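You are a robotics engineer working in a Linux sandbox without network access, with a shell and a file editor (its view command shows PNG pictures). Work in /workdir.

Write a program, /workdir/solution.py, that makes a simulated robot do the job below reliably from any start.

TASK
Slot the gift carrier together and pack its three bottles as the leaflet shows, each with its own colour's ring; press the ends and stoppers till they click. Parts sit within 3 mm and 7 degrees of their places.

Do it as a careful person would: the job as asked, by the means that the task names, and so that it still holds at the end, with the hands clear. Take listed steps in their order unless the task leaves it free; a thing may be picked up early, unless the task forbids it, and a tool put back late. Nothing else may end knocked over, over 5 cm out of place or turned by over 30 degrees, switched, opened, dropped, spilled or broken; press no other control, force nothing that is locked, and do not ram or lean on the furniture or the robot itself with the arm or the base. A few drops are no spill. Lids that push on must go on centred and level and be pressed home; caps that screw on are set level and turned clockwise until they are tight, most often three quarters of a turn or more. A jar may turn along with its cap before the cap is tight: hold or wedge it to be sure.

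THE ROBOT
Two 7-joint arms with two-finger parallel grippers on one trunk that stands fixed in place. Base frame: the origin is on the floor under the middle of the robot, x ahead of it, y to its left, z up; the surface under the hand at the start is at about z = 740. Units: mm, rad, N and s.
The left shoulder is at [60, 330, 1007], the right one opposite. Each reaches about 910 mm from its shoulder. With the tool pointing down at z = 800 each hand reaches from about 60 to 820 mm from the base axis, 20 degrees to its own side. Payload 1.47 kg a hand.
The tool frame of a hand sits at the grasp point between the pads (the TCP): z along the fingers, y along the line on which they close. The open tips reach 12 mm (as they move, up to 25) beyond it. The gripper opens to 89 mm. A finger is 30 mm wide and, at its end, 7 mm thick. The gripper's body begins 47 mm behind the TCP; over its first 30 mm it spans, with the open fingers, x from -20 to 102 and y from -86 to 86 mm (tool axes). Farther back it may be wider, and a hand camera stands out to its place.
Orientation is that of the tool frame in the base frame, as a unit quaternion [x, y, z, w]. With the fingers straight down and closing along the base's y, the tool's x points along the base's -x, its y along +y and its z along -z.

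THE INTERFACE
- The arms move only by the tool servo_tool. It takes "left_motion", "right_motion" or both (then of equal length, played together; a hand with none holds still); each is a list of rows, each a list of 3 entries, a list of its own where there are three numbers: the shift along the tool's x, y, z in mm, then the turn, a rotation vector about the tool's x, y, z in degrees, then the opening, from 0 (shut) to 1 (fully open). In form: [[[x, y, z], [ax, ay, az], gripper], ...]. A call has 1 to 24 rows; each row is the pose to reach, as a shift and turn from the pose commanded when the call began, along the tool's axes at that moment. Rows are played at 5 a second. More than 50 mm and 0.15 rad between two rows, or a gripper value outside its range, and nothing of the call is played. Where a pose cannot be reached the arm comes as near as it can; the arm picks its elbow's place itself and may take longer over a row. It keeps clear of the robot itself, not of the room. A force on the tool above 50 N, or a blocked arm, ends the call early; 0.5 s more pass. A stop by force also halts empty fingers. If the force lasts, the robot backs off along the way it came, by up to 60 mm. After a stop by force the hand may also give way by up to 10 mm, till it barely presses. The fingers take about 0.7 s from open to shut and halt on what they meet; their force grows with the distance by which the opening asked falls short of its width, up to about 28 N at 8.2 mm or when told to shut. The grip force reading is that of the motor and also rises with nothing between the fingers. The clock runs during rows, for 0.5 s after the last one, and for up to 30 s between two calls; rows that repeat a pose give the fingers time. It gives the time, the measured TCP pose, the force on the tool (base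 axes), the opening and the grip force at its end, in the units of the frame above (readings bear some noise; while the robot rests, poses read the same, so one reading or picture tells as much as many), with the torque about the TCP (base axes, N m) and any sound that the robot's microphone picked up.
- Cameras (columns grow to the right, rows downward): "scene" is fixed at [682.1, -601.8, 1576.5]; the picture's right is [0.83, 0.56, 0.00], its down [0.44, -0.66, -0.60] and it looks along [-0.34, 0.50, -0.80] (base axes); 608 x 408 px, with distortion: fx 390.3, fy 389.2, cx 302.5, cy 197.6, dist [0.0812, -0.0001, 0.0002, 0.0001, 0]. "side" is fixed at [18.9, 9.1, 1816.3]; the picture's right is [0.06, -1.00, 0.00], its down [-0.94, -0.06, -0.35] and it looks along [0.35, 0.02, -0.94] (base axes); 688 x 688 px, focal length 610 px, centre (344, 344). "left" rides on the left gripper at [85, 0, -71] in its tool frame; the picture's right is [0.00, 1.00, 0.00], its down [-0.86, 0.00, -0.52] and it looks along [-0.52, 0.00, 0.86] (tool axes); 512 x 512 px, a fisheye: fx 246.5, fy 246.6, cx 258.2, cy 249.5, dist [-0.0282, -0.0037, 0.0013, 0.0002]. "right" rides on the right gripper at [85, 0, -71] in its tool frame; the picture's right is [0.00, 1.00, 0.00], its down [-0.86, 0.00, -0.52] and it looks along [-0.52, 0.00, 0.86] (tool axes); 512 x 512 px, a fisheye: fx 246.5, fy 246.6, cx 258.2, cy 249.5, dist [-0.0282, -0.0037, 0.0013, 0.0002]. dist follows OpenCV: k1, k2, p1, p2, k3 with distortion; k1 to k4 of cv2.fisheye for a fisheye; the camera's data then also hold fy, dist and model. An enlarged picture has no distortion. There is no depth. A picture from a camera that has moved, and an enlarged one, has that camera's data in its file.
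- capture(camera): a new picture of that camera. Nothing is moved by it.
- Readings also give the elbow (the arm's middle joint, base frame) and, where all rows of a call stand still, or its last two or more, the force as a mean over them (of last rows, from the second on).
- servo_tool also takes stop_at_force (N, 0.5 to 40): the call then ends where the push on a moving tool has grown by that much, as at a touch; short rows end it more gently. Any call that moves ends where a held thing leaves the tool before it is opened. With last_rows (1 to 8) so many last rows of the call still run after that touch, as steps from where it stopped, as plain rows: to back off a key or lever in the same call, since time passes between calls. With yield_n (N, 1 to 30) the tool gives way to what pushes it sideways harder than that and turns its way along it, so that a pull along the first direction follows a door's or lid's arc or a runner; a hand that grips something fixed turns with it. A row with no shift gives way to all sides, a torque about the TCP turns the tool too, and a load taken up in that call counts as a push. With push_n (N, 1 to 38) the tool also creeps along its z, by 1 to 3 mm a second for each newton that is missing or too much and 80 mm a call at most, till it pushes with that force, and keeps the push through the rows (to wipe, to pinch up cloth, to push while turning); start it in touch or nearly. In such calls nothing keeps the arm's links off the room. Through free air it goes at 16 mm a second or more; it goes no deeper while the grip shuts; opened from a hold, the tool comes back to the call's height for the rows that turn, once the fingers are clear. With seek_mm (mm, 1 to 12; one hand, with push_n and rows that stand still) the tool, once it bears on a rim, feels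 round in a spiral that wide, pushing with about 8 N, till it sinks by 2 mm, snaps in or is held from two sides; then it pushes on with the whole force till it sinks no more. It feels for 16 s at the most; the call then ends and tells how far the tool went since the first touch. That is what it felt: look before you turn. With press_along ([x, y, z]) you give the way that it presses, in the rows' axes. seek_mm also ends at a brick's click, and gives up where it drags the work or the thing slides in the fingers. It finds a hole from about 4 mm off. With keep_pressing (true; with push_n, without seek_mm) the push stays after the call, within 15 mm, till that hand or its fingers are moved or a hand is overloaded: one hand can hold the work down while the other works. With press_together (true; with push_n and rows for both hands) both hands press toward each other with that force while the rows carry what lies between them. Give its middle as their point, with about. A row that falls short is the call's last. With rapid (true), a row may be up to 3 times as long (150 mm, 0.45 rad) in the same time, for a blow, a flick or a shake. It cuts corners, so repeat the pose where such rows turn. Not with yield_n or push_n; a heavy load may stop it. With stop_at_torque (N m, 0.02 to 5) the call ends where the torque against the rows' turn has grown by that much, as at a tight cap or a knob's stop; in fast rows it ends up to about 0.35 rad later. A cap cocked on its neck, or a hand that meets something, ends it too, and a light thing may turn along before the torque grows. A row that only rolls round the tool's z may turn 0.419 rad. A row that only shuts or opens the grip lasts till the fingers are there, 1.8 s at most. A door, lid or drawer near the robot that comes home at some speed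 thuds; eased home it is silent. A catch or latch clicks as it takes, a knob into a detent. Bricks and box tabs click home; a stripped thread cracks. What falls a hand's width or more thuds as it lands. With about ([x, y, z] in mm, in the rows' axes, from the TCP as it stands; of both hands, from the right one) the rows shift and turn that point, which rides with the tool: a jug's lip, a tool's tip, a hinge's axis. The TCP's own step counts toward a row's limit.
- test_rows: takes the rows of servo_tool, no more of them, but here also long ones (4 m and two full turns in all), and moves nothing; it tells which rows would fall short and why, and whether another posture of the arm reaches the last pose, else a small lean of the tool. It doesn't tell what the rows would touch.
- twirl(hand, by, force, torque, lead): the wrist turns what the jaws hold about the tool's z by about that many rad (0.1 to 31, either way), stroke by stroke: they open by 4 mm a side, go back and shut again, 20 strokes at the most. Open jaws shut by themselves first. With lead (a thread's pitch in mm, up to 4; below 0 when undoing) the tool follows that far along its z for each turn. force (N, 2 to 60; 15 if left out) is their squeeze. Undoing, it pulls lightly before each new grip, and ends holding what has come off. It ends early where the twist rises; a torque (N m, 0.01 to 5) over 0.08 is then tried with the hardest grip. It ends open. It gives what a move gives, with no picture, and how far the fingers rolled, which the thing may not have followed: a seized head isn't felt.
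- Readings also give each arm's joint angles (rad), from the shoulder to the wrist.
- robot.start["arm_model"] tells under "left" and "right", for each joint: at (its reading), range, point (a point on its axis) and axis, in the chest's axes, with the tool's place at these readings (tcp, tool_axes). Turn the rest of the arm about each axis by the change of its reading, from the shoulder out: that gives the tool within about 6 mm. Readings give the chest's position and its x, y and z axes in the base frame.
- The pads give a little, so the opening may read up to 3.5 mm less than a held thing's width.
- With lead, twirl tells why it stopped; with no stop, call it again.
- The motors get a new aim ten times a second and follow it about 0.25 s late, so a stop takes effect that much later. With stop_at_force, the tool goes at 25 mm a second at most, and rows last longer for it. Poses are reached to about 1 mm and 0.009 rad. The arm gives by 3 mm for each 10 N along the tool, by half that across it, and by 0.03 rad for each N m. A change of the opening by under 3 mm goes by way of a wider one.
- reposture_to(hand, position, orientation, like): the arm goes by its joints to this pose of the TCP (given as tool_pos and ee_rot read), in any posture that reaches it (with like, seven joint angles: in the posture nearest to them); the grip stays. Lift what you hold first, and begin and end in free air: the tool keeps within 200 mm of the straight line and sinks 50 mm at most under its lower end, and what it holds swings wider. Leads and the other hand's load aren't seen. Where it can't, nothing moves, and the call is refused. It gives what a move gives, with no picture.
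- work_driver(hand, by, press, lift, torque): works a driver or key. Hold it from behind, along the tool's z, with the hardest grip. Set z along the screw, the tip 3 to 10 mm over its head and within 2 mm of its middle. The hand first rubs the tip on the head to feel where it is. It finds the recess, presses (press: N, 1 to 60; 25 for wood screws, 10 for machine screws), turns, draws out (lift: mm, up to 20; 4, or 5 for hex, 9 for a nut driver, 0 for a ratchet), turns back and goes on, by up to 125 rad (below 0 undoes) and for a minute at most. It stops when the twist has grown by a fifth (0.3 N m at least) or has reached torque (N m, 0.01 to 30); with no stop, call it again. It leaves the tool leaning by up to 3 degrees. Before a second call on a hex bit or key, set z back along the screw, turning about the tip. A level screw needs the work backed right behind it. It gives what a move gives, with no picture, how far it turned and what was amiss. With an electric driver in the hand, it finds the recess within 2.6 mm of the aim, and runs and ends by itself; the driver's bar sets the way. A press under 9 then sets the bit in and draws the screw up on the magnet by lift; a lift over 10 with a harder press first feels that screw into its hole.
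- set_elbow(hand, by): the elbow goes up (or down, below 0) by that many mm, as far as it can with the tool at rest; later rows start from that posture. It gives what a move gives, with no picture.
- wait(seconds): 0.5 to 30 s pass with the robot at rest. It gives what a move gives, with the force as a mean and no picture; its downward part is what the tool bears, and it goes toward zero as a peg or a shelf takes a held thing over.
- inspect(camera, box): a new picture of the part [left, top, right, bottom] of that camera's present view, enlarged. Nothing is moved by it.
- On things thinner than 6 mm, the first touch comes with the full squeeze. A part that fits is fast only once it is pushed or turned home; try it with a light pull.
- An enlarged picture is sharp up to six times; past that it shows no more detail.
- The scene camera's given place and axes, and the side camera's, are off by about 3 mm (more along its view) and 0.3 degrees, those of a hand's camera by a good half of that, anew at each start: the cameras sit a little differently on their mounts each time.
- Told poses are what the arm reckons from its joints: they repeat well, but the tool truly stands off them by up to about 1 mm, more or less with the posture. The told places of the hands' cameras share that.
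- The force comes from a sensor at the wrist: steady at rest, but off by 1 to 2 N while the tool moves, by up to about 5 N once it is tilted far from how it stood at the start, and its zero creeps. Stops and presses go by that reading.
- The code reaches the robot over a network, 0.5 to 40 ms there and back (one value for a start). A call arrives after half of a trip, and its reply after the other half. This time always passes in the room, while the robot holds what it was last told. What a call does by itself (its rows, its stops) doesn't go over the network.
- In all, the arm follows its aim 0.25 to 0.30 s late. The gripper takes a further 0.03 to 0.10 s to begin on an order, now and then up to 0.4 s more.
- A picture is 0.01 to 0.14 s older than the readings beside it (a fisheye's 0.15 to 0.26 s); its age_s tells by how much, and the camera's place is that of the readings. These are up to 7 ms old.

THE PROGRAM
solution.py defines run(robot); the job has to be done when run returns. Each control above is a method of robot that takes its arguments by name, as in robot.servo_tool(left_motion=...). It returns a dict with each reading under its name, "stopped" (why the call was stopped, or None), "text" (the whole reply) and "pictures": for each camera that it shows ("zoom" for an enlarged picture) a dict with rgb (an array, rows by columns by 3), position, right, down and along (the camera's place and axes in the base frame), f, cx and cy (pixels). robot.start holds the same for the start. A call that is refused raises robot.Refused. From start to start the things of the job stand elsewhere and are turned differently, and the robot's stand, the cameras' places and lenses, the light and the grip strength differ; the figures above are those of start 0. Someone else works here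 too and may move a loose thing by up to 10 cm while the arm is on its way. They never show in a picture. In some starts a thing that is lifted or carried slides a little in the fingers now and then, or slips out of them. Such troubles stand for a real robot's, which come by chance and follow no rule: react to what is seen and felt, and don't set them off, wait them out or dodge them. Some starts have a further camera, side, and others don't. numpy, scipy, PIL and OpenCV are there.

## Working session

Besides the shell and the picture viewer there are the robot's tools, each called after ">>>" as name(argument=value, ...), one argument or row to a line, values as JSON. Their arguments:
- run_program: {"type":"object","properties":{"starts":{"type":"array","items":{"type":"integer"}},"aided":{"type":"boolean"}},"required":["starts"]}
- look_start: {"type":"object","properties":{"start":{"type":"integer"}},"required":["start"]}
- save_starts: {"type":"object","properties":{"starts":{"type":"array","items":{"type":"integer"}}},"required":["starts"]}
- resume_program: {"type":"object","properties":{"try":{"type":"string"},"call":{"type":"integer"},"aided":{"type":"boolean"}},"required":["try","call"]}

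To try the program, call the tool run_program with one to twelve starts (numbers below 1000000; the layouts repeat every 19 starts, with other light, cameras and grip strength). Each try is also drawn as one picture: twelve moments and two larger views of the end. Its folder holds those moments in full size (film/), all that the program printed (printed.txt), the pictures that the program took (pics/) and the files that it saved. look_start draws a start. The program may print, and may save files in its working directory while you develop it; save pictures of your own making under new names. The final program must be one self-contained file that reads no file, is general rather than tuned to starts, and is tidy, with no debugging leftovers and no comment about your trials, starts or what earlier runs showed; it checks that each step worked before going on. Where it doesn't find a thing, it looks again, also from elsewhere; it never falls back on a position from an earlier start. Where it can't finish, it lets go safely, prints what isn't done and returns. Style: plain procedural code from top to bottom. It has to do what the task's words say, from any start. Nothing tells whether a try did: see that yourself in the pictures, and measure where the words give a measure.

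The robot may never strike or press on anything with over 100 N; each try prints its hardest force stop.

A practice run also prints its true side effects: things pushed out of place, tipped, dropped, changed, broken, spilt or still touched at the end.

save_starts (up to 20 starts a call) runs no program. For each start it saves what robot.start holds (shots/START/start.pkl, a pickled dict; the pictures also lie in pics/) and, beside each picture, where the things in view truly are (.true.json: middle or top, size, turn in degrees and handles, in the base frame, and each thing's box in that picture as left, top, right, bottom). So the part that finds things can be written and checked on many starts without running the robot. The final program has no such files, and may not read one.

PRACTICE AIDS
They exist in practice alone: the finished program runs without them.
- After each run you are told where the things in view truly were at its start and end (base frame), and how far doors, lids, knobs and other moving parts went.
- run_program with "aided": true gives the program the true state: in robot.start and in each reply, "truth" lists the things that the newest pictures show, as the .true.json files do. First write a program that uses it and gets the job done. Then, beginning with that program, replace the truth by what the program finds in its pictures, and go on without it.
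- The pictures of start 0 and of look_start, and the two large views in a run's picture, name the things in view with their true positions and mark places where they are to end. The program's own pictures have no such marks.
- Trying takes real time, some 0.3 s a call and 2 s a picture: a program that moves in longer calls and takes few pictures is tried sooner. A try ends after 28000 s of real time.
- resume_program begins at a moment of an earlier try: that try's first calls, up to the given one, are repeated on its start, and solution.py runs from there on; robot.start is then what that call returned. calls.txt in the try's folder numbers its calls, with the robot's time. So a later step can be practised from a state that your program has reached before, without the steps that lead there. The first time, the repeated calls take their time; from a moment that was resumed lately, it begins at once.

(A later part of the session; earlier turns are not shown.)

>>> run_program(
  starts=[181,189,195,196,197,198,199,200,201,202,203,204],
  aided=true,
)

```text
start 181: the program ran to its end; ended at 820 s after 462 calls; force stops 0; side effects: none; picture: runs/046_start181/film.png
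truly, at the start (base frame, mm): carrier floor middle [413.0, 69.0, 748.0], turned -177.0 degrees; carrier side middle [317.0, 341.0, 771.0], turned -89.0 degrees; carrier divider middle [515.0, 350.0, 772.0], turned -89.0 degrees; handle peg middle [646.0, 466.0, 757.0], turned -58.0 degrees; carrier side middle [362.0, 342.0, 771.0], turned -89.0 degrees; carrier divider middle [516.0, 304.0, 772.0], turned -89.0 degrees; handle peg middle [253.0, 350.0, 757.0], turned 28.0 degrees; handle bar middle [267.0, 71.0, 746.0], turned -92.0 degrees; red gift bottle middle [539.0, -227.0, 821.0], turned 73.0 degrees; red neck ring middle [445.0, -237.0, 752.0], turned -96.0 degrees; yellow gift bottle middle [530.0, -315.0, 821.0], turned -90.0 degrees; yellow neck ring middle [359.0, -52.0, 746.0], turned 73.0 degrees; blue gift bottle middle [520.0, -36.0, 815.0], turned 102.0 degrees; blue neck ring middle [331.0, -269.0, 752.0], turned -12.0 degrees; carrier end middle [513.0, 446.0, 853.0], turned -89.0 degrees; carrier end middle [514.0, 398.0, 853.0], turned -89.0 degrees
truly, at the end (base frame, mm): carrier floor middle [413.0, 69.0, 748.0], turned -177.0 degrees; carrier side middle [414.0, 38.0, 789.0], turned 3.0 degrees; carrier divider middle [382.0, 67.0, 800.0], turned -177.0 degrees; handle peg middle [520.0, 75.0, 943.0], turned -70.0 degrees; carrier side middle [411.0, 100.0, 789.0], turned -177.0 degrees; carrier divider middle [444.0, 71.0, 800.0], turned -177.0 degrees; handle peg middle [307.0, 63.0, 943.0], turned -149.0 degrees; handle bar middle [413.0, 69.0, 938.0], turned 3.0 degrees; red gift bottle middle [474.0, 73.0, 831.0], turned 91.0 degrees; red neck ring middle [475.0, 73.0, 870.0], turned -155.0 degrees; yellow gift bottle middle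 [413.0, 70.0, 831.0], turned -71.0 degrees; yellow neck ring middle [413.0, 70.0, 870.0], turned 106.0 degrees; blue gift bottle middle [351.0, 66.0, 831.0], turned -30.0 degrees; blue neck ring middle [352.0, 66.0, 870.0], turned -54.0 degrees; carrier end middle [318.0, 64.0, 852.0], turned -177.0 degrees; carrier end middle [507.0, 74.0, 852.0], turned -177.0 degrees

start 189: the program ran to its end; ended at 905 s after 482 calls; force stops 0; side effects: none; picture: runs/046_start189/film.png
truly, at the start (base frame, mm): carrier floor middle [538.0, 82.0, 748.0], turned -83.0 degrees; carrier side middle [479.0, 405.0, 771.0], turned -93.0 degrees; carrier divider middle [677.0, 399.0, 772.0], turned -93.0 degrees; handle peg middle [427.0, 112.0, 757.0], turned -61.0 degrees; carrier side middle [524.0, 403.0, 771.0], turned -93.0 degrees; carrier divider middle [675.0, 353.0, 772.0], turned -93.0 degrees; handle peg middle [698.0, 191.0, 757.0], turned 103.0 degrees; handle bar middle [561.0, 105.0, 762.0], turned -90.0 degrees; red gift bottle middle [680.0, -185.0, 821.0], turned -90.0 degrees; red neck ring middle [799.0, -207.0, 746.0], turned 64.0 degrees; yellow gift bottle middle [680.0, -265.0, 821.0], turned -90.0 degrees; yellow neck ring middle [588.0, -391.0, 746.0], turned -173.0 degrees; blue gift bottle middle [680.0, -105.0, 821.0], turned -90.0 degrees; blue neck ring middle [650.0, -26.0, 746.0], turned 116.0 degrees; carrier end middle [682.0, 495.0, 853.0], turned -93.0 degrees; carrier end middle [680.0, 447.0, 853.0], turned -93.0 degrees
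truly, at the end (base frame, mm): carrier floor middle [538.0, 82.0, 748.0], turned -83.0 degrees; carrier side middle [569.0, 86.0, 789.0], turned 97.0 degrees; carrier divider middle [542.0, 51.0, 800.0], turned -83.0 degrees; handle peg middle [526.0, 188.0, 943.0], turned 159.0 degrees; carrier side middle [507.0, 78.0, 789.0], turned -83.0 degrees; carrier divider middle [535.0, 113.0, 800.0], turned -84.0 degrees; handle peg middle [550.0, -24.0, 943.0], turned 34.0 degrees; handle bar middle [538.0, 82.0, 938.0], turned -83.0 degrees; red gift bottle middle [531.0, 144.0, 831.0], turned -8.0 degrees; red neck ring middle [531.0, 143.0, 870.0], turned 164.0 degrees; yellow gift bottle middle [539.0, 83.0, 831.0], turned -8.0 degrees; yellow neck ring middle [540.0, 83.0, 870.0], turned -155.0 degrees; blue gift bottle middle [546.0, 19.0, 831.0], turned -143.0 degrees; blue neck ring middle [546.0, 21.0, 870.0], turned -69.0 degrees; carrier end middle [549.0, -12.0, 852.0], turned -83.0 degrees; carrier end middle [527.0, 176.0, 852.0], turned -83.0 degrees

start 195: the program ran to its end; ended at 820 s after 461 calls; force stops 0; side effects: none; picture: runs/046_start195/film.png
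truly, at the start (base frame, mm): carrier floor middle [492.0, 0.0, 748.0], turned 117.0 degrees; carrier side middle [427.0, 295.0, 771.0], turned -90.0 degrees; carrier divider middle [625.0, 299.0, 772.0], turned -90.0 degrees; handle peg middle [368.0, 184.0, 757.0], turned 3.0 degrees; carrier side middle [472.0, 295.0, 771.0], turned -90.0 degrees; carrier divider middle [625.0, 253.0, 772.0], turned -90.0 degrees; handle peg middle [620.0, 13.0, 757.0], turned 136.0 degrees; handle bar middle [527.0, 295.0, 762.0], turned -90.0 degrees; red gift bottle middle [617.0, -280.0, 821.0], turned -89.0 degrees; red neck ring middle [489.0, -369.0, 752.0], turned 144.0 degrees; yellow gift bottle middle [618.0, -360.0, 821.0], turned -89.0 degrees; yellow neck ring middle [648.0, -93.0, 746.0], turned 129.0 degrees; blue gift bottle middle [504.0, -205.0, 821.0], turned -45.0 degrees; blue neck ring middle [752.0, -242.0, 746.0], turned -58.0 degrees; carrier end middle [625.0, 395.0, 853.0], turned -90.0 degrees; carrier end middle [625.0, 347.0, 853.0], turned -90.0 degrees
truly, at the end (base frame, mm): carrier floor middle [492.0, 0.0, 748.0], turned 117.0 degrees; carrier side middle [520.0, 14.0, 789.0], turned -63.0 degrees; carrier divider middle [478.0, 27.0, 800.0], turned -63.0 degrees; handle peg middle [444.0, 95.0, 943.0], turned 89.0 degrees; carrier side middle [464.0, -14.0, 789.0], turned -63.0 degrees; carrier divider middle [506.0, -28.0, 800.0], turned -63.0 degrees; handle peg middle [540.0, -95.0, 943.0], turned 54.0 degrees; handle bar middle [492.0, -1.0, 938.0], turned 117.0 degrees; red gift bottle middle [465.0, 54.0, 831.0], turned 29.0 degrees; red neck ring middle [465.0, 53.0, 870.0], turned -43.0 degrees; yellow gift bottle middle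 [492.0, -1.0, 831.0], turned 12.0 degrees; yellow neck ring middle [492.0, -2.0, 870.0], turned -97.0 degrees; blue gift bottle middle [522.0, -55.0, 831.0], turned -168.0 degrees; blue neck ring middle [520.0, -55.0, 870.0], turned -138.0 degrees; carrier end middle [534.0, -84.0, 852.0], turned -63.0 degrees; carrier end middle [449.0, 84.0, 852.0], turned -63.0 degrees

start 196: the program ran to its end; ended at 896 s after 483 calls; force stops 0; side effects: none; picture: runs/046_start196/film.png
truly, at the start (base frame, mm): carrier floor middle [595.0, -95.0, 748.0], turned -90.0 degrees; carrier side middle [477.0, 195.0, 771.0], turned -90.0 degrees; carrier divider middle [675.0, 199.0, 772.0], turned -90.0 degrees; handle peg middle [716.0, -130.0, 757.0], turned -73.0 degrees; carrier side middle [522.0, 195.0, 771.0], turned -90.0 degrees; carrier divider middle [675.0, 153.0, 772.0], turned -90.0 degrees; handle peg middle [440.0, -83.0, 757.0], turned 124.0 degrees; handle bar middle [516.0, -52.0, 746.0], turned 73.0 degrees; red gift bottle middle [571.0, -328.0, 821.0], turned -98.0 degrees; red neck ring middle [559.0, -564.0, 746.0], turned 74.0 degrees; yellow gift bottle middle [680.0, -465.0, 821.0], turned -90.0 degrees; yellow neck ring middle [706.0, -213.0, 746.0], turned 150.0 degrees; blue gift bottle middle [680.0, -305.0, 821.0], turned -90.0 degrees; blue neck ring middle [463.0, -203.0, 746.0], turned 62.0 degrees; carrier end middle [675.0, 295.0, 853.0], turned -90.0 degrees; carrier end middle [675.0, 247.0, 853.0], turned -90.0 degrees
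truly, at the end (base frame, mm): carrier floor middle [596.0, -96.0, 748.0], turned -89.0 degrees; carrier side middle [627.0, -96.0, 789.0], turned -89.0 degrees; carrier divider middle [596.0, -65.0, 800.0], turned -89.0 degrees; handle peg middle [597.0, -204.0, 943.0], turned 171.0 degrees; carrier side middle [565.0, -96.0, 789.0], turned -90.0 degrees; carrier divider middle [597.0, -127.0, 800.0], turned -89.0 degrees; handle peg middle [595.0, 10.0, 943.0], turned -130.0 degrees; handle bar middle [596.0, -97.0, 938.0], turned -89.0 degrees; red gift bottle middle [596.0, -33.0, 831.0], turned -7.0 degrees; red neck ring middle [596.0, -34.0, 870.0], turned -120.0 degrees; yellow gift bottle middle [597.0, -95.0, 831.0], turned 0.0 degrees; yellow neck ring middle [595.0, -96.0, 870.0], turned -90.0 degrees; blue gift bottle middle [598.0, -159.0, 831.0], turned -180.0 degrees; blue neck ring middle [597.0, -157.0, 870.0], turned -105.0 degrees; carrier end middle [595.0, -1.0, 852.0], turned -89.0 degrees; carrier end middle [597.0, -190.0, 852.0], turned -89.0 degrees

start 197: the program ran to its end; ended at 1097 s after 569 calls; force stops 0; side effects: none; picture: runs/046_start197/film.png
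truly, at the start (base frame, mm): carrier floor middle [627.0, 15.0, 748.0], turned -90.0 degrees; carrier side middle [472.0, 317.0, 771.0], turned -97.0 degrees; carrier divider middle [669.0, 296.0, 772.0], turned -97.0 degrees; handle peg middle [601.0, -127.0, 757.0], turned -133.0 degrees; carrier side middle [517.0, 311.0, 771.0], turned -97.0 degrees; carrier divider middle [663.0, 250.0, 772.0], turned -97.0 degrees; handle peg middle [718.0, 5.0, 757.0], turned -23.0 degrees; handle bar middle [608.0, 77.0, 762.0], turned -3.0 degrees; red gift bottle middle [518.0, -14.0, 815.0], turned 116.0 degrees; red neck ring middle [566.0, -462.0, 746.0], turned -105.0 degrees; yellow gift bottle middle [680.0, -365.0, 821.0], turned -90.0 degrees; yellow neck ring middle [728.0, -444.0, 746.0], turned 179.0 degrees; blue gift bottle middle [664.0, -245.0, 821.0], turned 42.0 degrees; blue neck ring middle [467.0, -108.0, 746.0], turned 121.0 degrees; carrier end middle [681.0, 391.0, 853.0], turned -97.0 degrees; carrier end middle [675.0, 343.0, 853.0], turned -97.0 degrees
truly, at the end (base frame, mm): carrier floor middle [568.0, 12.0, 748.0], turned -89.0 degrees; carrier side middle [599.0, 13.0, 789.0], turned 91.0 degrees; carrier divider middle [569.0, -19.0, 800.0], turned -89.0 degrees; handle peg middle [570.0, -94.0, 943.0], turned -153.0 degrees; carrier side middle [537.0, 11.0, 789.0], turned 91.0 degrees; carrier divider middle [568.0, 43.0, 800.0], turned -89.0 degrees; handle peg middle [567.0, 119.0, 943.0], turned 71.0 degrees; handle bar middle [568.0, 13.0, 938.0], turned 91.0 degrees; red gift bottle middle [568.0, 74.0, 831.0], turned 172.0 degrees; red neck ring middle [566.0, 73.0, 870.0], turned 59.0 degrees; yellow gift bottle middle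 [569.0, 13.0, 831.0], turned -14.0 degrees; yellow neck ring middle [568.0, 12.0, 870.0], turned -31.0 degrees; blue gift bottle middle [569.0, -50.0, 831.0], turned -57.0 degrees; blue neck ring middle [569.0, -49.0, 870.0], turned -30.0 degrees; carrier end middle [570.0, -82.0, 852.0], turned -89.0 degrees; carrier end middle [566.0, 107.0, 852.0], turned -89.0 degrees

start 198: the program ran to its end; ended at 894 s after 493 calls; force stops 0; side effects: none; picture: runs/046_start198/film.png
truly, at the start (base frame, mm): carrier floor middle [537.0, 32.0, 748.0], turned -173.0 degrees; carrier side middle [378.0, 318.0, 771.0], turned -93.0 degrees; carrier divider middle [576.0, 311.0, 772.0], turned -93.0 degrees; handle peg middle [491.0, 295.0, 763.0], turned 47.0 degrees; carrier side middle [423.0, 315.0, 771.0], turned -93.0 degrees; carrier divider middle [573.0, 265.0, 772.0], turned -93.0 degrees; handle peg middle [591.0, 124.0, 757.0], turned 113.0 degrees; handle bar middle [334.0, 369.0, 748.0], turned -92.0 degrees; red gift bottle middle [716.0, -341.0, 815.0], turned 32.0 degrees; red neck ring middle [465.0, -431.0, 746.0], turned -97.0 degrees; yellow gift bottle middle [600.0, -313.0, 821.0], turned -113.0 degrees; yellow neck ring middle [566.0, -229.0, 752.0], turned -19.0 degrees; blue gift bottle middle [580.0, -155.0, 821.0], turned -90.0 degrees; blue neck ring middle [436.0, -225.0, 752.0], turned -130.0 degrees; carrier end middle [581.0, 407.0, 853.0], turned -93.0 degrees; carrier end middle [578.0, 359.0, 853.0], turned -93.0 degrees
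truly, at the end (base frame, mm): carrier floor middle [538.0, 33.0, 748.0], turned -173.0 degrees; carrier side middle [542.0, 2.0, 789.0], turned -173.0 degrees; carrier divider middle [570.0, 36.0, 800.0], turned -173.0 degrees; handle peg middle [644.0, 45.0, 943.0], turned 91.0 degrees; carrier side middle [535.0, 63.0, 789.0], turned -173.0 degrees; carrier divider middle [508.0, 29.0, 800.0], turned -173.0 degrees; handle peg middle [433.0, 20.0, 943.0], turned -164.0 degrees; handle bar middle [538.0, 33.0, 938.0], turned 7.0 degrees; red gift bottle middle [600.0, 40.0, 831.0], turned 40.0 degrees; red neck ring middle [598.0, 40.0, 870.0], turned -32.0 degrees; yellow gift bottle middle [540.0, 33.0, 831.0], turned -91.0 degrees; yellow neck ring middle [540.0, 33.0, 870.0], turned 122.0 degrees; blue gift bottle middle [476.0, 26.0, 831.0], turned 82.0 degrees; blue neck ring middle [476.0, 26.0, 870.0], turned -136.0 degrees; carrier end middle [444.0, 21.0, 852.0], turned -173.0 degrees; carrier end middle [632.0, 45.0, 852.0], turned -173.0 degrees

start 199: the program ran to its end; ended at 798 s after 462 calls; force stops 0; side effects: none; picture: runs/046_start199/film.png
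truly, at the start (base frame, mm): carrier floor middle [392.0, -123.0, 748.0], turned -175.0 degrees; carrier side middle [327.0, 245.0, 771.0], turned -90.0 degrees; carrier divider middle [525.0, 249.0, 772.0], turned -90.0 degrees; handle peg middle [564.0, -44.0, 757.0], turned 159.0 degrees; carrier side middle [372.0, 245.0, 771.0], turned -90.0 degrees; carrier divider middle [525.0, 203.0, 772.0], turned -90.0 degrees; handle peg middle [569.0, -6.0, 757.0], turned -91.0 degrees; handle bar middle [580.0, 413.0, 746.0], turned -21.0 degrees; red gift bottle middle [530.0, -335.0, 821.0], turned -90.0 degrees; red neck ring middle [426.0, -491.0, 746.0], turned 144.0 degrees; yellow gift bottle middle [530.0, -415.0, 821.0], turned -90.0 degrees; yellow neck ring middle [461.0, -359.0, 752.0], turned 77.0 degrees; blue gift bottle middle [530.0, -255.0, 821.0], turned -90.0 degrees; blue neck ring middle [658.0, -351.0, 746.0], turned -101.0 degrees; carrier end middle [525.0, 345.0, 853.0], turned -90.0 degrees; carrier end middle [525.0, 297.0, 853.0], turned -90.0 degrees
truly, at the end (base frame, mm): carrier floor middle [393.0, -123.0, 748.0], turned -175.0 degrees; carrier side middle [396.0, -154.0, 789.0], turned -175.0 degrees; carrier divider middle [424.0, -121.0, 800.0], turned -175.0 degrees; handle peg middle [500.0, -114.0, 943.0], turned 68.0 degrees; carrier side middle [390.0, -92.0, 789.0], turned 5.0 degrees; carrier divider middle [363.0, -126.0, 800.0], turned -175.0 degrees; handle peg middle [287.0, -132.0, 943.0], turned 21.0 degrees; handle bar middle [393.0, -123.0, 938.0], turned -175.0 degrees; red gift bottle middle [455.0, -117.0, 831.0], turned -39.0 degrees; red neck ring middle [457.0, -116.0, 870.0], turned -123.0 degrees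; yellow gift bottle middle [394.0, -123.0, 831.0], turned -55.0 degrees; yellow neck ring middle [393.0, -123.0, 870.0], turned 49.0 degrees; blue gift bottle middle [332.0, -129.0, 831.0], turned -160.0 degrees; blue neck ring middle [332.0, -129.0, 870.0], turned 41.0 degrees; carrier end middle [487.0, -115.0, 852.0], turned -175.0 degrees; carrier end middle [299.0, -131.0, 852.0], turned -175.0 degrees

start 200: the program ran to its end; ended at 1319 s after 742 calls; force stops 0; side effects: none; picture: runs/046_start200/film.png
truly, at the start (base frame, mm): carrier floor middle [413.0, 69.0, 748.0], turned -177.0 degrees; carrier side middle [317.0, 341.0, 771.0], turned -89.0 degrees; carrier divider middle [515.0, 350.0, 772.0], turned -89.0 degrees; handle peg middle [646.0, 466.0, 757.0], turned -58.0 degrees; carrier side middle [362.0, 342.0, 771.0], turned -89.0 degrees; carrier divider middle [516.0, 304.0, 772.0], turned -89.0 degrees; handle peg middle [253.0, 350.0, 757.0], turned 28.0 degrees; handle bar middle [267.0, 71.0, 746.0], turned -92.0 degrees; red gift bottle middle [539.0, -227.0, 821.0], turned 73.0 degrees; red neck ring middle [445.0, -237.0, 752.0], turned -96.0 degrees; yellow gift bottle middle [530.0, -315.0, 821.0], turned -90.0 degrees; yellow neck ring middle [359.0, -52.0, 746.0], turned 73.0 degrees; blue gift bottle middle [520.0, -36.0, 815.0], turned 102.0 degrees; blue neck ring middle [331.0, -269.0, 752.0], turned -12.0 degrees; carrier end middle [513.0, 446.0, 853.0], turned -89.0 degrees; carrier end middle [514.0, 398.0, 853.0], turned -89.0 degrees
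truly, at the end (base frame, mm): carrier floor middle [473.0, 85.0, 748.0], turned -174.0 degrees; carrier side middle [476.0, 54.0, 789.0], turned -174.0 degrees; carrier divider middle [504.0, 88.0, 800.0], turned -174.0 degrees; handle peg middle [646.0, 466.0, 757.0], turned -58.0 degrees; carrier side middle [470.0, 116.0, 789.0], turned -175.0 degrees; carrier divider middle [442.0, 82.0, 800.0], turned -174.0 degrees; handle peg middle [253.0, 350.0, 757.0], turned 28.0 degrees; handle bar middle [267.0, 71.0, 746.0], turned -92.0 degrees; red gift bottle middle [534.0, 92.0, 831.0], turned 32.0 degrees; red neck ring middle [536.0, 93.0, 870.0], turned -170.0 degrees; yellow gift bottle middle [475.0, 85.0, 831.0], turned -70.0 degrees; yellow neck ring middle [474.0, 85.0, 870.0], turned 123.0 degrees; blue gift bottle middle [411.0, 79.0, 831.0], turned -27.0 degrees; blue neck ring middle [412.0, 79.0, 870.0], turned -51.0 degrees; carrier end middle [378.0, 76.0, 852.0], turned -174.0 degrees; carrier end middle [567.0, 94.0, 852.0], turned -174.0 degrees
Not done: stopper, bar, peg, peg

start 201: the program ran to its end; ended at 2020 s after 963 calls; force stops 0; side effects: none; picture: runs/046_start201/film.png
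truly, at the start (base frame, mm): carrier floor middle [444.0, 64.0, 748.0], turned -90.0 degrees; carrier side middle [322.0, 348.0, 771.0], turned -92.0 degrees; carrier divider middle [520.0, 345.0, 772.0], turned -92.0 degrees; handle peg middle [707.0, 307.0, 757.0], turned 105.0 degrees; carrier side middle [367.0, 347.0, 771.0], turned -92.0 degrees; carrier divider middle [518.0, 299.0, 772.0], turned -92.0 degrees; handle peg middle [307.0, 60.0, 757.0], turned 31.0 degrees; handle bar middle [422.0, 344.0, 762.0], turned -92.0 degrees; red gift bottle middle [451.0, -152.0, 821.0], turned 58.0 degrees; red neck ring middle [433.0, -449.0, 746.0], turned 68.0 degrees; yellow gift bottle middle [530.0, -315.0, 821.0], turned -90.0 degrees; yellow neck ring middle [572.0, 109.0, 746.0], turned -116.0 degrees; blue gift bottle middle [319.0, -32.0, 815.0], turned -166.0 degrees; blue neck ring middle [341.0, -434.0, 746.0], turned 93.0 degrees; carrier end middle [523.0, 441.0, 853.0], turned -92.0 degrees; carrier end middle [522.0, 393.0, 853.0], turned -92.0 degrees
truly, at the end (base frame, mm): carrier floor middle [444.0, 63.0, 748.0], turned -90.0 degrees; carrier side middle [475.0, 63.0, 789.0], turned 90.0 degrees; carrier divider middle [444.0, 32.0, 800.0], turned -90.0 degrees; handle peg middle [444.0, -43.0, 943.0], turned -64.0 degrees; carrier side middle [413.0, 63.0, 789.0], turned 90.0 degrees; carrier divider middle [444.0, 94.0, 800.0], turned -90.0 degrees; handle peg middle [443.0, 170.0, 943.0], turned 168.0 degrees; handle bar middle [443.0, 64.0, 938.0], turned 90.0 degrees; red gift bottle middle [444.0, 126.0, 831.0], turned 163.0 degrees; red neck ring middle [445.0, 125.0, 870.0], turned 110.0 degrees; yellow gift bottle middle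 [444.0, 64.0, 831.0], turned -15.0 degrees; yellow neck ring middle [444.0, 64.0, 870.0], turned -148.0 degrees; blue gift bottle middle [445.0, 1.0, 831.0], turned -166.0 degrees; blue neck ring middle [445.0, 0.0, 870.0], turned -177.0 degrees; carrier end middle [444.0, -31.0, 852.0], turned -90.0 degrees; carrier end middle [443.0, 158.0, 852.0], turned -90.0 degrees

start 202: the program ran to its end; ended at 822 s after 467 calls; force stops 0; side effects: none; picture: runs/046_start202/film.png
truly, at the start (base frame, mm): carrier floor middle [410.0, -111.0, 748.0], turned 139.0 degrees; carrier side middle [375.0, 191.0, 771.0], turned -83.0 degrees; carrier divider middle [571.0, 220.0, 772.0], turned -83.0 degrees; handle peg middle [520.0, 135.0, 763.0], turned -52.0 degrees; carrier side middle [420.0, 197.0, 771.0], turned -83.0 degrees; carrier divider middle [577.0, 175.0, 772.0], turned -83.0 degrees; handle peg middle [490.0, 105.0, 763.0], turned -81.0 degrees; handle bar middle [423.0, -4.0, 746.0], turned 166.0 degrees; red gift bottle middle [580.0, -385.0, 821.0], turned -90.0 degrees; red neck ring middle [425.0, -587.0, 746.0], turned 118.0 degrees; yellow gift bottle middle [580.0, -465.0, 821.0], turned -90.0 degrees; yellow neck ring middle [757.0, -473.0, 746.0], turned -32.0 degrees; blue gift bottle middle [580.0, -305.0, 821.0], turned -90.0 degrees; blue neck ring middle [508.0, -367.0, 752.0], turned 90.0 degrees; carrier end middle [559.0, 315.0, 853.0], turned -83.0 degrees; carrier end middle [565.0, 268.0, 853.0], turned -83.0 degrees
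truly, at the end (base frame, mm): carrier floor middle [410.0, -111.0, 748.0], turned 139.0 degrees; carrier side middle [430.0, -88.0, 789.0], turned -41.0 degrees; carrier divider middle [387.0, -91.0, 800.0], turned 139.0 degrees; handle peg middle [330.0, -40.0, 943.0], turned 118.0 degrees; carrier side middle [390.0, -135.0, 789.0], turned -41.0 degrees; carrier divider middle [434.0, -132.0, 800.0], turned 139.0 degrees; handle peg middle [490.0, -181.0, 943.0], turned -167.0 degrees; handle bar middle [410.0, -111.0, 938.0], turned 139.0 degrees; red gift bottle middle [364.0, -70.0, 831.0], turned 48.0 degrees; red neck ring middle [365.0, -71.0, 870.0], turned -114.0 degrees; yellow gift bottle middle [411.0, -113.0, 831.0], turned -101.0 degrees; yellow neck ring middle [410.0, -112.0, 870.0], turned -25.0 degrees; blue gift bottle middle [457.0, -152.0, 831.0], turned -131.0 degrees; blue neck ring middle [457.0, -152.0, 870.0], turned 95.0 degrees; carrier end middle [339.0, -49.0, 852.0], turned 139.0 degrees; carrier end middle [481.0, -173.0, 852.0], turned 139.0 degrees

start 203: the program ran to its end; ended at 1160 s after 591 calls; force stops 1, the hardest at 50 N; side effects: none; picture: runs/046_start203/film.png
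truly, at the start (base frame, mm): carrier floor middle [384.0, 53.0, 748.0], turned 33.0 degrees; carrier side middle [327.0, 295.0, 771.0], turned -90.0 degrees; carrier divider middle [525.0, 299.0, 772.0], turned -90.0 degrees; handle peg middle [624.0, 364.0, 757.0], turned -21.0 degrees; carrier side middle [372.0, 295.0, 771.0], turned -90.0 degrees; carrier divider middle [525.0, 253.0, 772.0], turned -90.0 degrees; handle peg middle [422.0, 340.0, 763.0], turned 22.0 degrees; handle bar middle [448.0, 438.0, 746.0], turned -179.0 degrees; red gift bottle middle [435.0, -99.0, 815.0], turned -66.0 degrees; red neck ring middle [667.0, -362.0, 746.0], turned 53.0 degrees; yellow gift bottle middle [569.0, -493.0, 815.0], turned 37.0 degrees; yellow neck ring middle [572.0, -19.0, 746.0], turned 54.0 degrees; blue gift bottle middle [530.0, -205.0, 821.0], turned -90.0 degrees; blue neck ring middle [475.0, -306.0, 752.0], turned -172.0 degrees; carrier end middle [525.0, 395.0, 853.0], turned -90.0 degrees; carrier end middle [525.0, 347.0, 853.0], turned -90.0 degrees
truly, at the end (base frame, mm): carrier floor middle [385.0, 53.0, 748.0], turned 32.0 degrees; carrier side middle [402.0, 27.0, 789.0], turned -148.0 degrees; carrier divider middle [359.0, 37.0, 800.0], turned -147.0 degrees; handle peg middle [689.0, 361.0, 746.0], turned -89.0 degrees; carrier side middle [368.0, 79.0, 789.0], turned 32.0 degrees; carrier divider middle [412.0, 70.0, 800.0], turned -147.0 degrees; handle peg middle [486.0, 274.0, 752.0], turned -36.0 degrees; handle bar middle [527.0, 448.0, 746.0], turned -179.0 degrees; red gift bottle middle [438.0, 87.0, 831.0], turned -109.0 degrees; red neck ring middle [438.0, 86.0, 870.0], turned 77.0 degrees; yellow gift bottle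 middle [386.0, 54.0, 831.0], turned 100.0 degrees; yellow neck ring middle [385.0, 52.0, 870.0], turned -158.0 degrees; blue gift bottle middle [333.0, 21.0, 831.0], turned 2.0 degrees; blue neck ring middle [333.0, 19.0, 870.0], turned -131.0 degrees; carrier end middle [305.0, 3.0, 852.0], turned -147.0 degrees; carrier end middle [465.0, 104.0, 852.0], turned -148.0 degrees
Not done: bar, peg, peg

start 204: the program ran to its end; ended at 805 s after 460 calls; force stops 0; side effects: none; picture: runs/046_start204/film.png
truly, at the start (base frame, mm): carrier floor middle [533.0, 41.0, 748.0], turned 6.0 degrees; carrier side middle [414.0, 260.0, 771.0], turned -87.0 degrees; carrier divider middle [612.0, 274.0, 772.0], turned -87.0 degrees; handle peg middle [808.0, 203.0, 757.0], turned 16.0 degrees; carrier side middle [459.0, 262.0, 771.0], turned -87.0 degrees; carrier divider middle [614.0, 228.0, 772.0], turned -87.0 degrees; handle peg middle [443.0, -62.0, 757.0], turned -29.0 degrees; handle bar middle [514.0, 265.0, 762.0], turned -87.0 degrees; red gift bottle middle [630.0, -335.0, 821.0], turned -90.0 degrees; red neck ring middle [497.0, -513.0, 746.0], turned -134.0 degrees; yellow gift bottle middle [536.0, -103.0, 815.0], turned -43.0 degrees; yellow neck ring middle [412.0, -140.0, 746.0], turned -86.0 degrees; blue gift bottle middle [599.0, -254.0, 821.0], turned -32.0 degrees; blue neck ring middle [383.0, -65.0, 746.0], turned -150.0 degrees; carrier end middle [607.0, 370.0, 853.0], turned -87.0 degrees; carrier end middle [610.0, 322.0, 853.0], turned -87.0 degrees
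truly, at the end (base frame, mm): carrier floor middle [534.0, 41.0, 748.0], turned 6.0 degrees; carrier side middle [538.0, 10.0, 789.0], turned 6.0 degrees; carrier divider middle [566.0, 44.0, 800.0], turned -174.0 degrees; handle peg middle [429.0, 30.0, 943.0], turned 30.0 degrees; carrier side middle [531.0, 72.0, 789.0], turned 6.0 degrees; carrier divider middle [504.0, 38.0, 800.0], turned -174.0 degrees; handle peg middle [641.0, 52.0, 943.0], turned -80.0 degrees; handle bar middle [534.0, 41.0, 938.0], turned 6.0 degrees; red gift bottle middle [596.0, 48.0, 831.0], turned -83.0 degrees; red neck ring middle [595.0, 46.0, 870.0], turned -51.0 degrees; yellow gift bottle middle [536.0, 42.0, 831.0], turned -51.0 degrees; yellow neck ring middle [537.0, 42.0, 870.0], turned -18.0 degrees; blue gift bottle middle [472.0, 36.0, 831.0], turned 139.0 degrees; blue neck ring middle [471.0, 36.0, 870.0], turned -159.0 degrees; carrier end middle [628.0, 51.0, 852.0], turned -174.0 degrees; carrier end middle [440.0, 31.0, 852.0], turned -174.0 degrees
```

```bash
cd /workdir && cp dev/keep/solution_044_final.py solution.py; grep -n "^STEP\|^ASIDE\|^PUSH\|^FREE\|^FOUND\|^SNAG\|NO ROUTE\|CARRIER\|thud" runs/046_start200/log.txt | awk -F: '$1>330' | cut -c1-170 | tail -50
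```

```text
407:STEP yellow ring [0. 0.] left tilt 0 at [0. 0. 2.] turn 285 open 62.0 drop 5.0 cost 5.4 1300
434:STEP blue ring [-62.4   0. ] left tilt 38 at [ 8.  0. 11.] turn 225 open 62.0 drop 5.0 cost 16.8 1344
460:STEP dark stopper [62.4  0. ] right tilt 0 at [ 0.  0. 14.] turn 285 open 43.5 drop 0.0 cost 6.3 1389
472:  CARRIER [0.41 0.46 0.37 0.31 0.32 0.21 0.11] (476.4,84.1,739.9,5.5)
477:FOUND stopper ['(416.4,-419.0,740.2)'] truth []
478:STEP dark stopper [62.4  0. ] right tilt 0 at [ 0.  0. 14.] turn 300 open 43.5 drop 0.0 cost 6.4 1439
487:  CARRIER [0.49 0.47 0.31 0.31 0.26 0.33 0.22] (476.9,84.2,739.7,5.4)
491:FOUND stopper ['(416.2,-419.1,740.0)'] truth []
492:STEP dark stopper [62.4  0. ] right tilt 0 at [ 0.  0. 14.] turn 300 open 43.5 drop 0.0 cost 9.4 1481
502:  CARRIER [0.48 0.47 0.31 0.3  0.25 0.32 0.22] (477.1,84.4,739.4,5.3)
506:FOUND stopper ['(416.3,-418.9,740.1)'] truth []
507:STEP dark stopper [62.4  0. ] right tilt 14 at [ 7.  0. 17.] turn 45 open 43.5 drop 0.0 cost 11.2 1526
569:STEP dark stopper [0. 0.] right tilt 0 at [ 0.  0. 14.] turn 0 open 43.5 drop 0.0 cost 7.1 1614
579:  CARRIER [0.42 0.46 0.37 0.31 0.26 0.31 0.2 ] (476.1,84.2,739.9,5.5)
584:FOUND stopper ['(273.8,-178.3,738.0)'] truth []
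585:STEP dark stopper [0. 0.] right tilt 0 at [ 0.  0. 14.] turn 0 open 43.5 drop 0.0 cost 7.5 1649
594:  CARRIER [0.46 0.44 0.3  0.29 0.24 0.31 0.21] (476.8,84.6,739.7,5.5)
599:FOUND stopper ['(273.9,-177.6,739.0)'] truth []
600:STEP dark stopper [0. 0.] right tilt 14 at [ 7.  0. 17.] turn 330 open 43.5 drop 0.0 cost 8.9 1690
629:STEP dark stopper [-62.4   0. ] right tilt -14 at [-7.  0. 17.] turn 0 open 43.5 drop 0.0 cost 10.0 1734
638:  CARRIER [0.44 0.37 0.44 0.3  0.24 0.12 0.26] (475.9,84.2,739.9,5.6)
642:FOUND stopper ['(261.9,-286.3,739.2)'] truth []
643:STEP dark stopper [-62.4   0. ] right tilt -14 at [-7.  0. 17.] turn 0 open 43.5 drop 0.0 cost 10.1 1766
652:  CARRIER [0.45 0.46 0.36 0.3  0.13 0.26 0.33] (475.9,84.3,739.9,5.7)
656:FOUND stopper ['(261.9,-286.8,739.2)'] truth []
657:STEP dark stopper [-62.4   0. ] right tilt 14 at [ 7.  0. 17.] turn 150 open 43.5 drop 0.0 cost 11.4 1799
669:  CARRIER [0.46 0.41 0.29 0.29 0.25 0.12 0.31] (476.6,84.5,739.8,5.5)
673:FOUND stopper ['(261.6,-287.0,739.2)'] truth []
674:STEP dark stopper [-62.4   0. ] right tilt 14 at [ 7.  0. 17.] turn 150 open 43.5 drop 0.0 cost 10.6 1841
686:  CARRIER [0.46 0.42 0.32 0.3  0.23 0.26 0.11] (476.7,84.2,739.6,5.5)
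690:FOUND stopper ['(261.6,-286.5,739.3)'] truth []
691:STEP dark stopper [-62.4   0. ] right tilt -14 at [-7.  0. 17.] turn 0 open 43.5 drop 0.0 cost 13.5 1881
831:  CARRIER [0.46 0.28 0.47 0.3  0.26 0.24 0.13] (476.6,84.1,739.9,5.5)
832:STEP dark stopper [-62.4   0. ] right tilt 14 at [ 7.  0. 17.] turn 150 open 43.5 drop 0.0 cost 13.2 2062
842:  CARRIER [0.47 0.45 0.34 0.3  0.26 0.23 0.13] (476.8,84.9,739.7,5.5)
846:FOUND stopper ['(262.4,-284.0,738.5)'] truth []
847:STEP dark stopper [-62.4   0. ] right tilt -27 at [-9.  0. 20.] turn 0 open 43.5 drop 0.0 cost 15.7 2097
856:  CARRIER [0.47 0.33 0.45 0.3  0.26 0.23 0.12] (477.3,84.2,739.5,5.4)
860:FOUND stopper ['(261.5,-284.5,738.5)'] truth []
861:STEP dark stopper [-62.4   0. ] right tilt -27 at [-9.  0. 20.] turn 0 open 43.5 drop 0.0 cost 15.7 2133
870:  CARRIER [0.47 0.44 0.29 0.3  0.25 0.13 0.32] (477.2,84.7,739.4,5.3)
874:FOUND stopper ['(262.8,-285.3,740.1)'] truth []
```

```bash
cd /workdir && grep -n "^STEP\|^ASIDE\|^PUSH\|^FREE\|^FOUND\|^SNAG\|NO ROUTE\|thud\|50 N\|EXC" runs/046_start203/log.txt | cut -c1-200 | tail -32
```

```text
675:FOUND bar ['(527.2,447.3,740.5,0.4,L2.9)err [ 0.2 -0.4  0.5]'] truth [([527.0, 448.0, 746.0], -180.0, 0)]
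676:SNAG peg (486.8,276.9,748.1,L92.4)
677:SNAG peg (487.3,275.9,753.0,L91.0)
678:STEP dark bar [0. 0.] left tilt -14 at [-37.   0.   5.] turn 0 open 24.0 drop None cost 13.9 1878
679:    . 1084 l n10 [496.3 450.1 944.1] lag [-0.1 -0.3  0.3  0.1 -0.1  0.1] F [0.5 0.2 0.9] w 23.5 g 0.1 ! stops so far: 1, the hardest at 50 N
681:    . 1086 l n8 [496.6 450.2 795.1] lag [-0.3  0.1  0.2  0.1 -0.2  0. ] F [ 0.7 -0.1  0.8] w 23.5 g 0.1 ! stops so far: 1, the hardest at 50 N
683:    . 1088 l n5 force=7 [498.1 447.3 776.1] lag [-0.4  1.7 -6.1  0.1 -0.2  0.1] F [ 0.8 -1.6  0.8] w 24.0 g 0.9 ! stops so far: 1, the hardest at 50 N stopped in row 5 (left hand): the force on th
684:    . 1090 l n4 [498.  447.5 776.1] lag [-0.1 -0.2  0.   0.   0.  -0. ] F [ 0.7 -1.7  0.6] w 24.0 g 1.4 ! stops so far: 1, the hardest at 50 N
685:    . 1090 l n2 [496.2 451.  795.6] lag [-0.8 -1.  -0.   0.1 -0.   0.1] F [ 0.6 -0.3  0.6] w 23.5 g 0.1 ! stops so far: 1, the hardest at 50 N
686:    . 1095 l n20 [ 383.3  144.6 1105.5] lag [-0.3 -1.3 -0.5 -0.1  0.1 -0. ] F [-0.4  0.6 -0.2] w 88.3 g 0.1 ! stops so far: 1, the hardest at 50 N
687:    . 1098 l n10 [ 339.1  410.9 1129.8] lag [-0.9 -0.9  0.2 -0.2  0.  -0.2] F [0.2 0.  0.5] w 88.3 g 0.1 ! stops so far: 1, the hardest at 50 N
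689:    . 1102 r n15 [ 382.9  -36.6 1105. ] lag [-0.9 -0.1 -0.3  0.   0.1 -0.1] F [0.9 0.8 0.2] w 88.8 g 0.0 ! stops so far: 1, the hardest at 50 N
691:    . 1108 r n15 [ 339.4 -449.5 1130.3] lag [-0.6 -0.5 -0.3  0.  -0.2 -0.1] F [0.8 0.6 0.4] w 88.8 g 0.0 ! stops so far: 1, the hardest at 50 N
692:    . 1111 l n10 [ 566.2  507.7 1105. ] lag [-0.4 -0.  -0.  -0.1  0.2  0.2] F [-0.8  0.5  0. ] w 88.3 g 0.0 ! stops so far: 1, the hardest at 50 N
693:    . 1113 l n7 [ 476.2  387.9 1105. ] lag [-0.4 -0.2 -0.  -0.1  0.2  0.2] F [-0.4  0.7 -0.1] w 88.3 g 0.1 ! stops so far: 1, the hardest at 50 N
695:FOUND bar ['(527.3,447.7,741.5,0.5,L1.8)err [ 0.4 -0.2  1.5]'] truth [([527.0, 448.0, 746.0], -180.0, 0)]
696:SNAG peg (486.8,276.9,748.1,L92.4)
697:SNAG peg (487.3,275.9,753.0,L91.0)
698:STEP dark bar [0. 0.] left tilt -14 at [23.  0.  5.] turn 0 open 24.0 drop None cost 13.9 1922
699:    . 1124 l n11 [557.5 449.3 944. ] lag [ 0.5  0.2  0.3  0.1  0.  -0.1] F [0.7 0.2 0.9] w 24.0 g 0.1 ! stops so far: 1, the hardest at 50 N
701:    . 1126 l n8 [557.1 449.4 795.8] lag [-0.3  0.4 -0.1 -0.2 -0.1  0.1] F [0.5 0.1 0.7] w 24.0 g 0.1 ! stops so far: 1, the hardest at 50 N
703:    . 1128 l n5 force=7 [557.5 448.4 776. ] lag [-0.9  0.7 -6.5 -0.2 -0.2 -0. ] F [0.6 0.  0.9] w 24.0 g 0.1 ! stops so far: 1, the hardest at 50 N stopped in row 5 (left hand): the force on the t
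704:    . 1129 l n4 [557.7 448.3 776.3] lag [ 0.1  0.1 -0.3  0.  -0.   0. ] F [0.6 0.1 0.6] w 24.0 g 0.2 ! stops so far: 1, the hardest at 50 N
705:    . 1130 l n2 [556.9 450.2 796. ] lag [-0.2 -0.6 -0.2 -0.2 -0.2 -0. ] F [0.5 0.1 0.8] w 24.0 g 0.2 ! stops so far: 1, the hardest at 50 N
706:    . 1135 l n20 [ 383.1  143.6 1105.2] lag [-0.6 -0.2 -0.4  0.1 -0.   0.1] F [-0.3  0.8 -0.3] w 88.8 g 0.1 ! stops so far: 1, the hardest at 50 N
707:    . 1137 l n10 [ 339.1  409.8 1130. ] lag [-0.9  0.2  0.   0.   0.1  0.1] F [0.3 0.2 0.6] w 88.8 g 0.0 ! stops so far: 1, the hardest at 50 N
708:    . 1141 r n15 [ 383.8  -35.1 1105.1] lag [-0.1 -1.5  0.1  0.  -0.4  0. ] F [1.5 0.6 0.5] w 88.8 g 0.0 ! stops so far: 1, the hardest at 50 N
710:    . 1147 r n15 [ 339.9 -450.2 1129.8] lag [-0.1  0.2  0.2  0.   0.  -0.1] F [0.8 0.8 0.3] w 88.8 g 0.1 ! stops so far: 1, the hardest at 50 N
711:    . 1149 l n10 [ 565.8  507.7 1104.8] lag [-0.7  0.3  0.1  0.1 -0.1 -0.2] F [-0.2  0.5 -0.1] w 88.8 g 0.0 ! stops so far: 1, the hardest at 50 N
712:    . 1151 l n7 [ 475.8  388.6 1105.1] lag [-0.5 -0.6 -0.2  0.1 -0.1 -0.2] F [-0.3  0.5 -0.1] w 88.8 g 0.0 ! stops so far: 1, the hardest at 50 N
714:FOUND bar ['(527.1,449.0,741.5,0.7,L1.1)err [0.2 0.9 1.5]'] truth [([527.0, 448.0, 746.0], -179.0, 0)]
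715:    . 1160 l n8 [ 339.9  410.3 1130. ] lag [-0.1 -0.3  0.  -0.2  0.1  0.2] F [0.4 0.1 0.6] w 88.8 g 0.2 ! stops so far: 1, the hardest at 50 N
```

```bash
cd /workdir && grep -n "mount\|MOUNT\|^table\|CARRIER" runs/046_start200/log.txt | head -8 | cut -c1-200; grep -n " see v\| held v" runs/046_start200/log.txt | awk 'NR<=200' | awk '{printf "%s %s %s/%s; ", $3,$4,$7,$9} END{print ""}' | cut -c1-2600; sed -n 460,476p runs/046_start200/log.txt | cut -c1-170; sed -n 176,196p src/e_move.py
```

```text
7:table [ 255.  940. -560.  675.] {'left': array([4.72, 4.91, 5.05], dtype=float32), 'right': array([4.88, 4.99, 5.09], dtype=float32)}
37:  mount right [-6.91  2.15  2.21  0.85  0.98  0.7 ] (413.1,69.5,740.0,2.8) [1060, 832, 1060, 832, 1060, 845]
46:  mount left [-0.91 -1.54  4.7   0.08  0.05  0.05] (409.9,64.9,740.1,4.6) [1059, 832, 1060, 846, 1060, 832]
292:  CARRIER [0.51 0.5  0.25 0.26 0.19 0.1  0.12] (476.3,84.0,738.3,5.6)
472:  CARRIER [0.41 0.46 0.37 0.31 0.32 0.21 0.11] (476.4,84.1,739.9,5.5)
487:  CARRIER [0.49 0.47 0.31 0.31 0.26 0.33 0.22] (476.9,84.2,739.7,5.4)
502:  CARRIER [0.48 0.47 0.31 0.3  0.25 0.32 0.22] (477.1,84.4,739.4,5.3)
579:  CARRIER [0.42 0.46 0.37 0.31 0.26 0.31 0.2 ] (476.1,84.2,739.9,5.5)
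v26 end 0.95/0.95; v27 end 0.98/0.97; v29 floor 0.78/0.91; v30 floor 0.83/0.90; v30 end [/0.3; v31 end 0.96/0.95; v32 end 0.98/0.95; v34 floor 0.81/0.86; v35 floor 0.85/0.89; v35 end [-0.2/0.; v36 side 1.00/0.95; v37 side 0.99/0.96; v39 floor 0.89/0.91; v40 floor 0.95/0.90; v40 side 0.99/0.96]; v41 floor 0.89/0.97; v41 side 0.93/0.97; v42 side 1.00/0.95; v43 side 1.01/0.96; v45 floor 0.88/0.97; v46 floor 0.92/0.97; v46 side 0.95/0.97]; v47 floor 0.87/0.97; v47 side 0.90/0.97; v48 divider 0.99/0.95; v49 divider 0.98/0.94; v51 floor 0.84/0.96; v52 floor 0.85/0.95; v52 divider 0.98/0.92]; v53 floor 0.84/0.93; v53 divider 0.90/0.63; v54 divider 1.00/0.94; v55 divider 1.00/0.94; v57 floor 0.84/0.93; v58 floor 0.86/0.98; v58 divider 1.01/0.99]; v59 floor 0.84/0.96; v59 divider 0.87/0.56; v60 bottle 0.69/0.81; v61 bottle 0.79/0.80; v63 floor 0.72/1.00; v64 floor 0.59/0.91; v64 bottle 0.59/0.59]; v65 floor 0.75/1.00; v65 bottle 0.94/0.72; v66 bottle 0.87/0.89; v67 bottle 0.91/0.92; v69 floor 0.89/0.95; v70 floor 0.77/1.00; v70 bottle 0.89/0.86]; v71 floor 0.85/0.96; v71 bottle 0.90/0.59; v72 bottle 0.60/0.91; v76 ring 0.57/1.00; v76 stopper 0.48/0.79; v77 bottle 0.62/0.92; v78 bottle 0.73/0.91; v80 floor 0.78/1.00; v81 floor 0.77/1.00; v81 bottle 0.66/0.64]; v82 floor 0.77/1.00; v82 bottle 0.85/0.80; v83 ring 0.96/1.00; v84 ring 0.71/0.70; v86 floor 0.68/0.98; v87 floor 0.88/1.00; v87 bottle 0.00/0.00; v87 ring 0.54/0.57]; v88 floor 0.86/1.00; v88 bottle 0.00/0.00; v88 ring 0.58/0.54]; v89 floor 0.85/1.00; v89 bottle 0.00/0.00; v89 ring 0.58/0.57]; v90 floor 0.68/1.00; v91 ring 0.84/1.00; v92 ring 0.80/1.00; v94 floor 0.71/0.98; v95 floor 0.73/1.00; v95 bottle 0.80/0.86; v95 ring 0.8/0.75]; v96 floor 0.80/1.00; v96 ring 0.85/1.00; v97 ring 1.01/1.00; v98 ring 0.98/1.00; v100 floor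 0.59/0.87; v101 floor 0.88/1.00; v101 bottle 1.05/0.92; v101 ring 0.93/0.93]; v102 floor 0.89/1.00; v102 ring 1.02/1.00; v103 stopper 0.85/0.89; v104 stopper 0.61/0.80; v109 stopper 0.88/0.87; v110 stopper 0.62/0.81; v115 stopper 0.85/0.87; v116 stopper 0.62/0.81; v121 stopper 0.83/0.78; v122 stopper 0.65/0.79; v124 floor 0.63/0.99; v125 floor 0.74/1.00; v125 bottle 0.00/0.00; v125 stopper 0.37/0.33]; v126 floor 0.70/1.00; v126 bottle 0.00/0.00; v126 stopper 0.37/0.34]; v127 stopper 0.92/0.91; v128 stopper 0.66/0.84; v132 stopper 0.54/0.90; v133 stopper 0.94/0.91; v134 stopper 0.65/0.85; v138 stopper 0.46/0.90; v139 stopper 0.88/0.82; v140 stopper 0.67/0.79; v142 floor 0.75/1.00; v143 floor 0.83/1.00; v143 bottle 0.88/0.75; v143 stopper 0.37/0.35]; v144 floor 0.79/1.00; v144 stopper 0.
STEP dark stopper [62.4  0. ] right tilt 0 at [ 0.  0. 14.] turn 285 open 43.5 drop 0.0 cost 6.3 1389
    . 701 l n24 [ 367.2  400.4 1111.8] lag [-0.1 -0.2 -0.4  0.   0.1 -0.1] F [-0.2  0.3  0.1] w 52.8 g 0.1
    . 703 l n5 [ 341.3  429.7 1131.1] lag [ 1.3  0.3 -1.1  0.3 -0.1  0.2] F [0.  0.3 0. ] w 52.8 g 0.0
    . 706 r n14 [ 416.  -418.2  939.6] lag [ 0.3 -0.7 -0.7 -0.1  0.1 -0.1] F [-0.2 -0.1 -0.1] w 43.6 g 0.0
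   see v103 stopper 1 met 0.85 share 0.89 (417.2,-416.3,739.6) [ 1.9  1.8 -0.4  0.   0.   0. ] 
    . 708 r n8 [ 417.5 -416.6  805.1] lag [ 0.4 -0.3 -0.2 -0.1  0.1 -0.1] F [ 0.3 -0.2  0.1] w 43.6 g 0.1
   see v104 stopper 1 met 0.61 share 0.80 (417.2,-416.2,739.6) [ 0.1  0.1 -0.   0.   0.   0. ] 
    . 713 r n19 [ 340.1 -449.8 1130.3] lag [ 0.1 -0.2 -0.3  0.1 -0.1  0. ] F [ 0.2 -0.3  0. ] w 43.6 g 0.0
    . 716 l n11 [ 462.4  175.8 1105.4] lag [-0.  -0.2 -0.3 -0.1 -0.   0.1] F [-0.3  0.3  0.3] w 88.9 g 0.1
   elbow left 83 [-54.8, 321.9, 1281.0]
    . 720 l n11 [ 340.   429.7 1130.4] lag [ 0.   0.3 -0.4 -0.1  0.1 -0.2] F [-0.5  0.2  0.5] w 88.9 g 0.0
    . 725 r n16 [ 463.1   -4.3 1104.8] lag [ 0.3 -0.1  0.6 -0.2 -0.   0.2] F [-0.2  0.   0.3] w 88.9 g 0.0
  CARRIER [0.41 0.46 0.37 0.31 0.32 0.21 0.11] (476.4,84.1,739.9,5.5)
    . 730 r n13 [ 473.8 -356.2 1105.7] lag [ 0.3  0.  -0.4 -0.2 -0.   0.2] F [-0.2  0.   0. ] w 88.9 g 0.0
    . 732 r n7 [ 383.8 -476.1 1105.4] lag [ 0.1 -0.1 -0.2  0.1  0.2 -0.2] F [0.  0.1 0.1] w 88.9 g 0.1
   elbow right 28 [-112.1, -284.1, 1245.0]
  find dark stopper ['2.84', '2.80', '2.44', '2.01F'] ['(416.4,-419.0,740.2)']

def true_camera(cell, hand, floor):
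    """Finds how the camera really sits on the hand, from pictures of the floor taken all round."""
    offset = (floor["pose"][:3, 3] - SHOULDER[hand]) * [1, 1, 0]
    spot = SHOULDER[hand] + unit(offset) * min(np.linalg.norm(offset), 600)
    maps, views, cell["opening"][hand] = room_maps(cell), [], WIDEST
    for roll in (115, 0, -115):
        high = tool_over((*spot[:2], 1060), bearing_from(hand, spot) + roll)
        low = at_height(high, max(830, height_needed(maps, hand, high, hand_points(WIDEST))))
        if travel(cell, hand, high):
            views.append(look(cell, hand, outline_of(floor)))
            if low[2, 3] < 1010 and move(cell, hand, low, stride=40.0, rest=2):
                views.append(look(cell, hand, outline_of(floor)))
    if len(views) > 2:
        others = [thing for thing in cell["things"] if thing is not floor]
        seen = dict(floor, base=TABLE)
        measure([seen], views, others, (4, 4, 0.5, 0.1, 0.1, 1.5))
        cell["mount"][hand] = true_mount(cell["mount"][hand], views, [seen], others)
        cell["trued"].append(hand)
        log('  mount', hand, untwist(inverse(MOUNT) @ cell["mount"][hand]), at(seen), [round(v["tool"][2, 3]) for v in views])  #dev
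    return views
```

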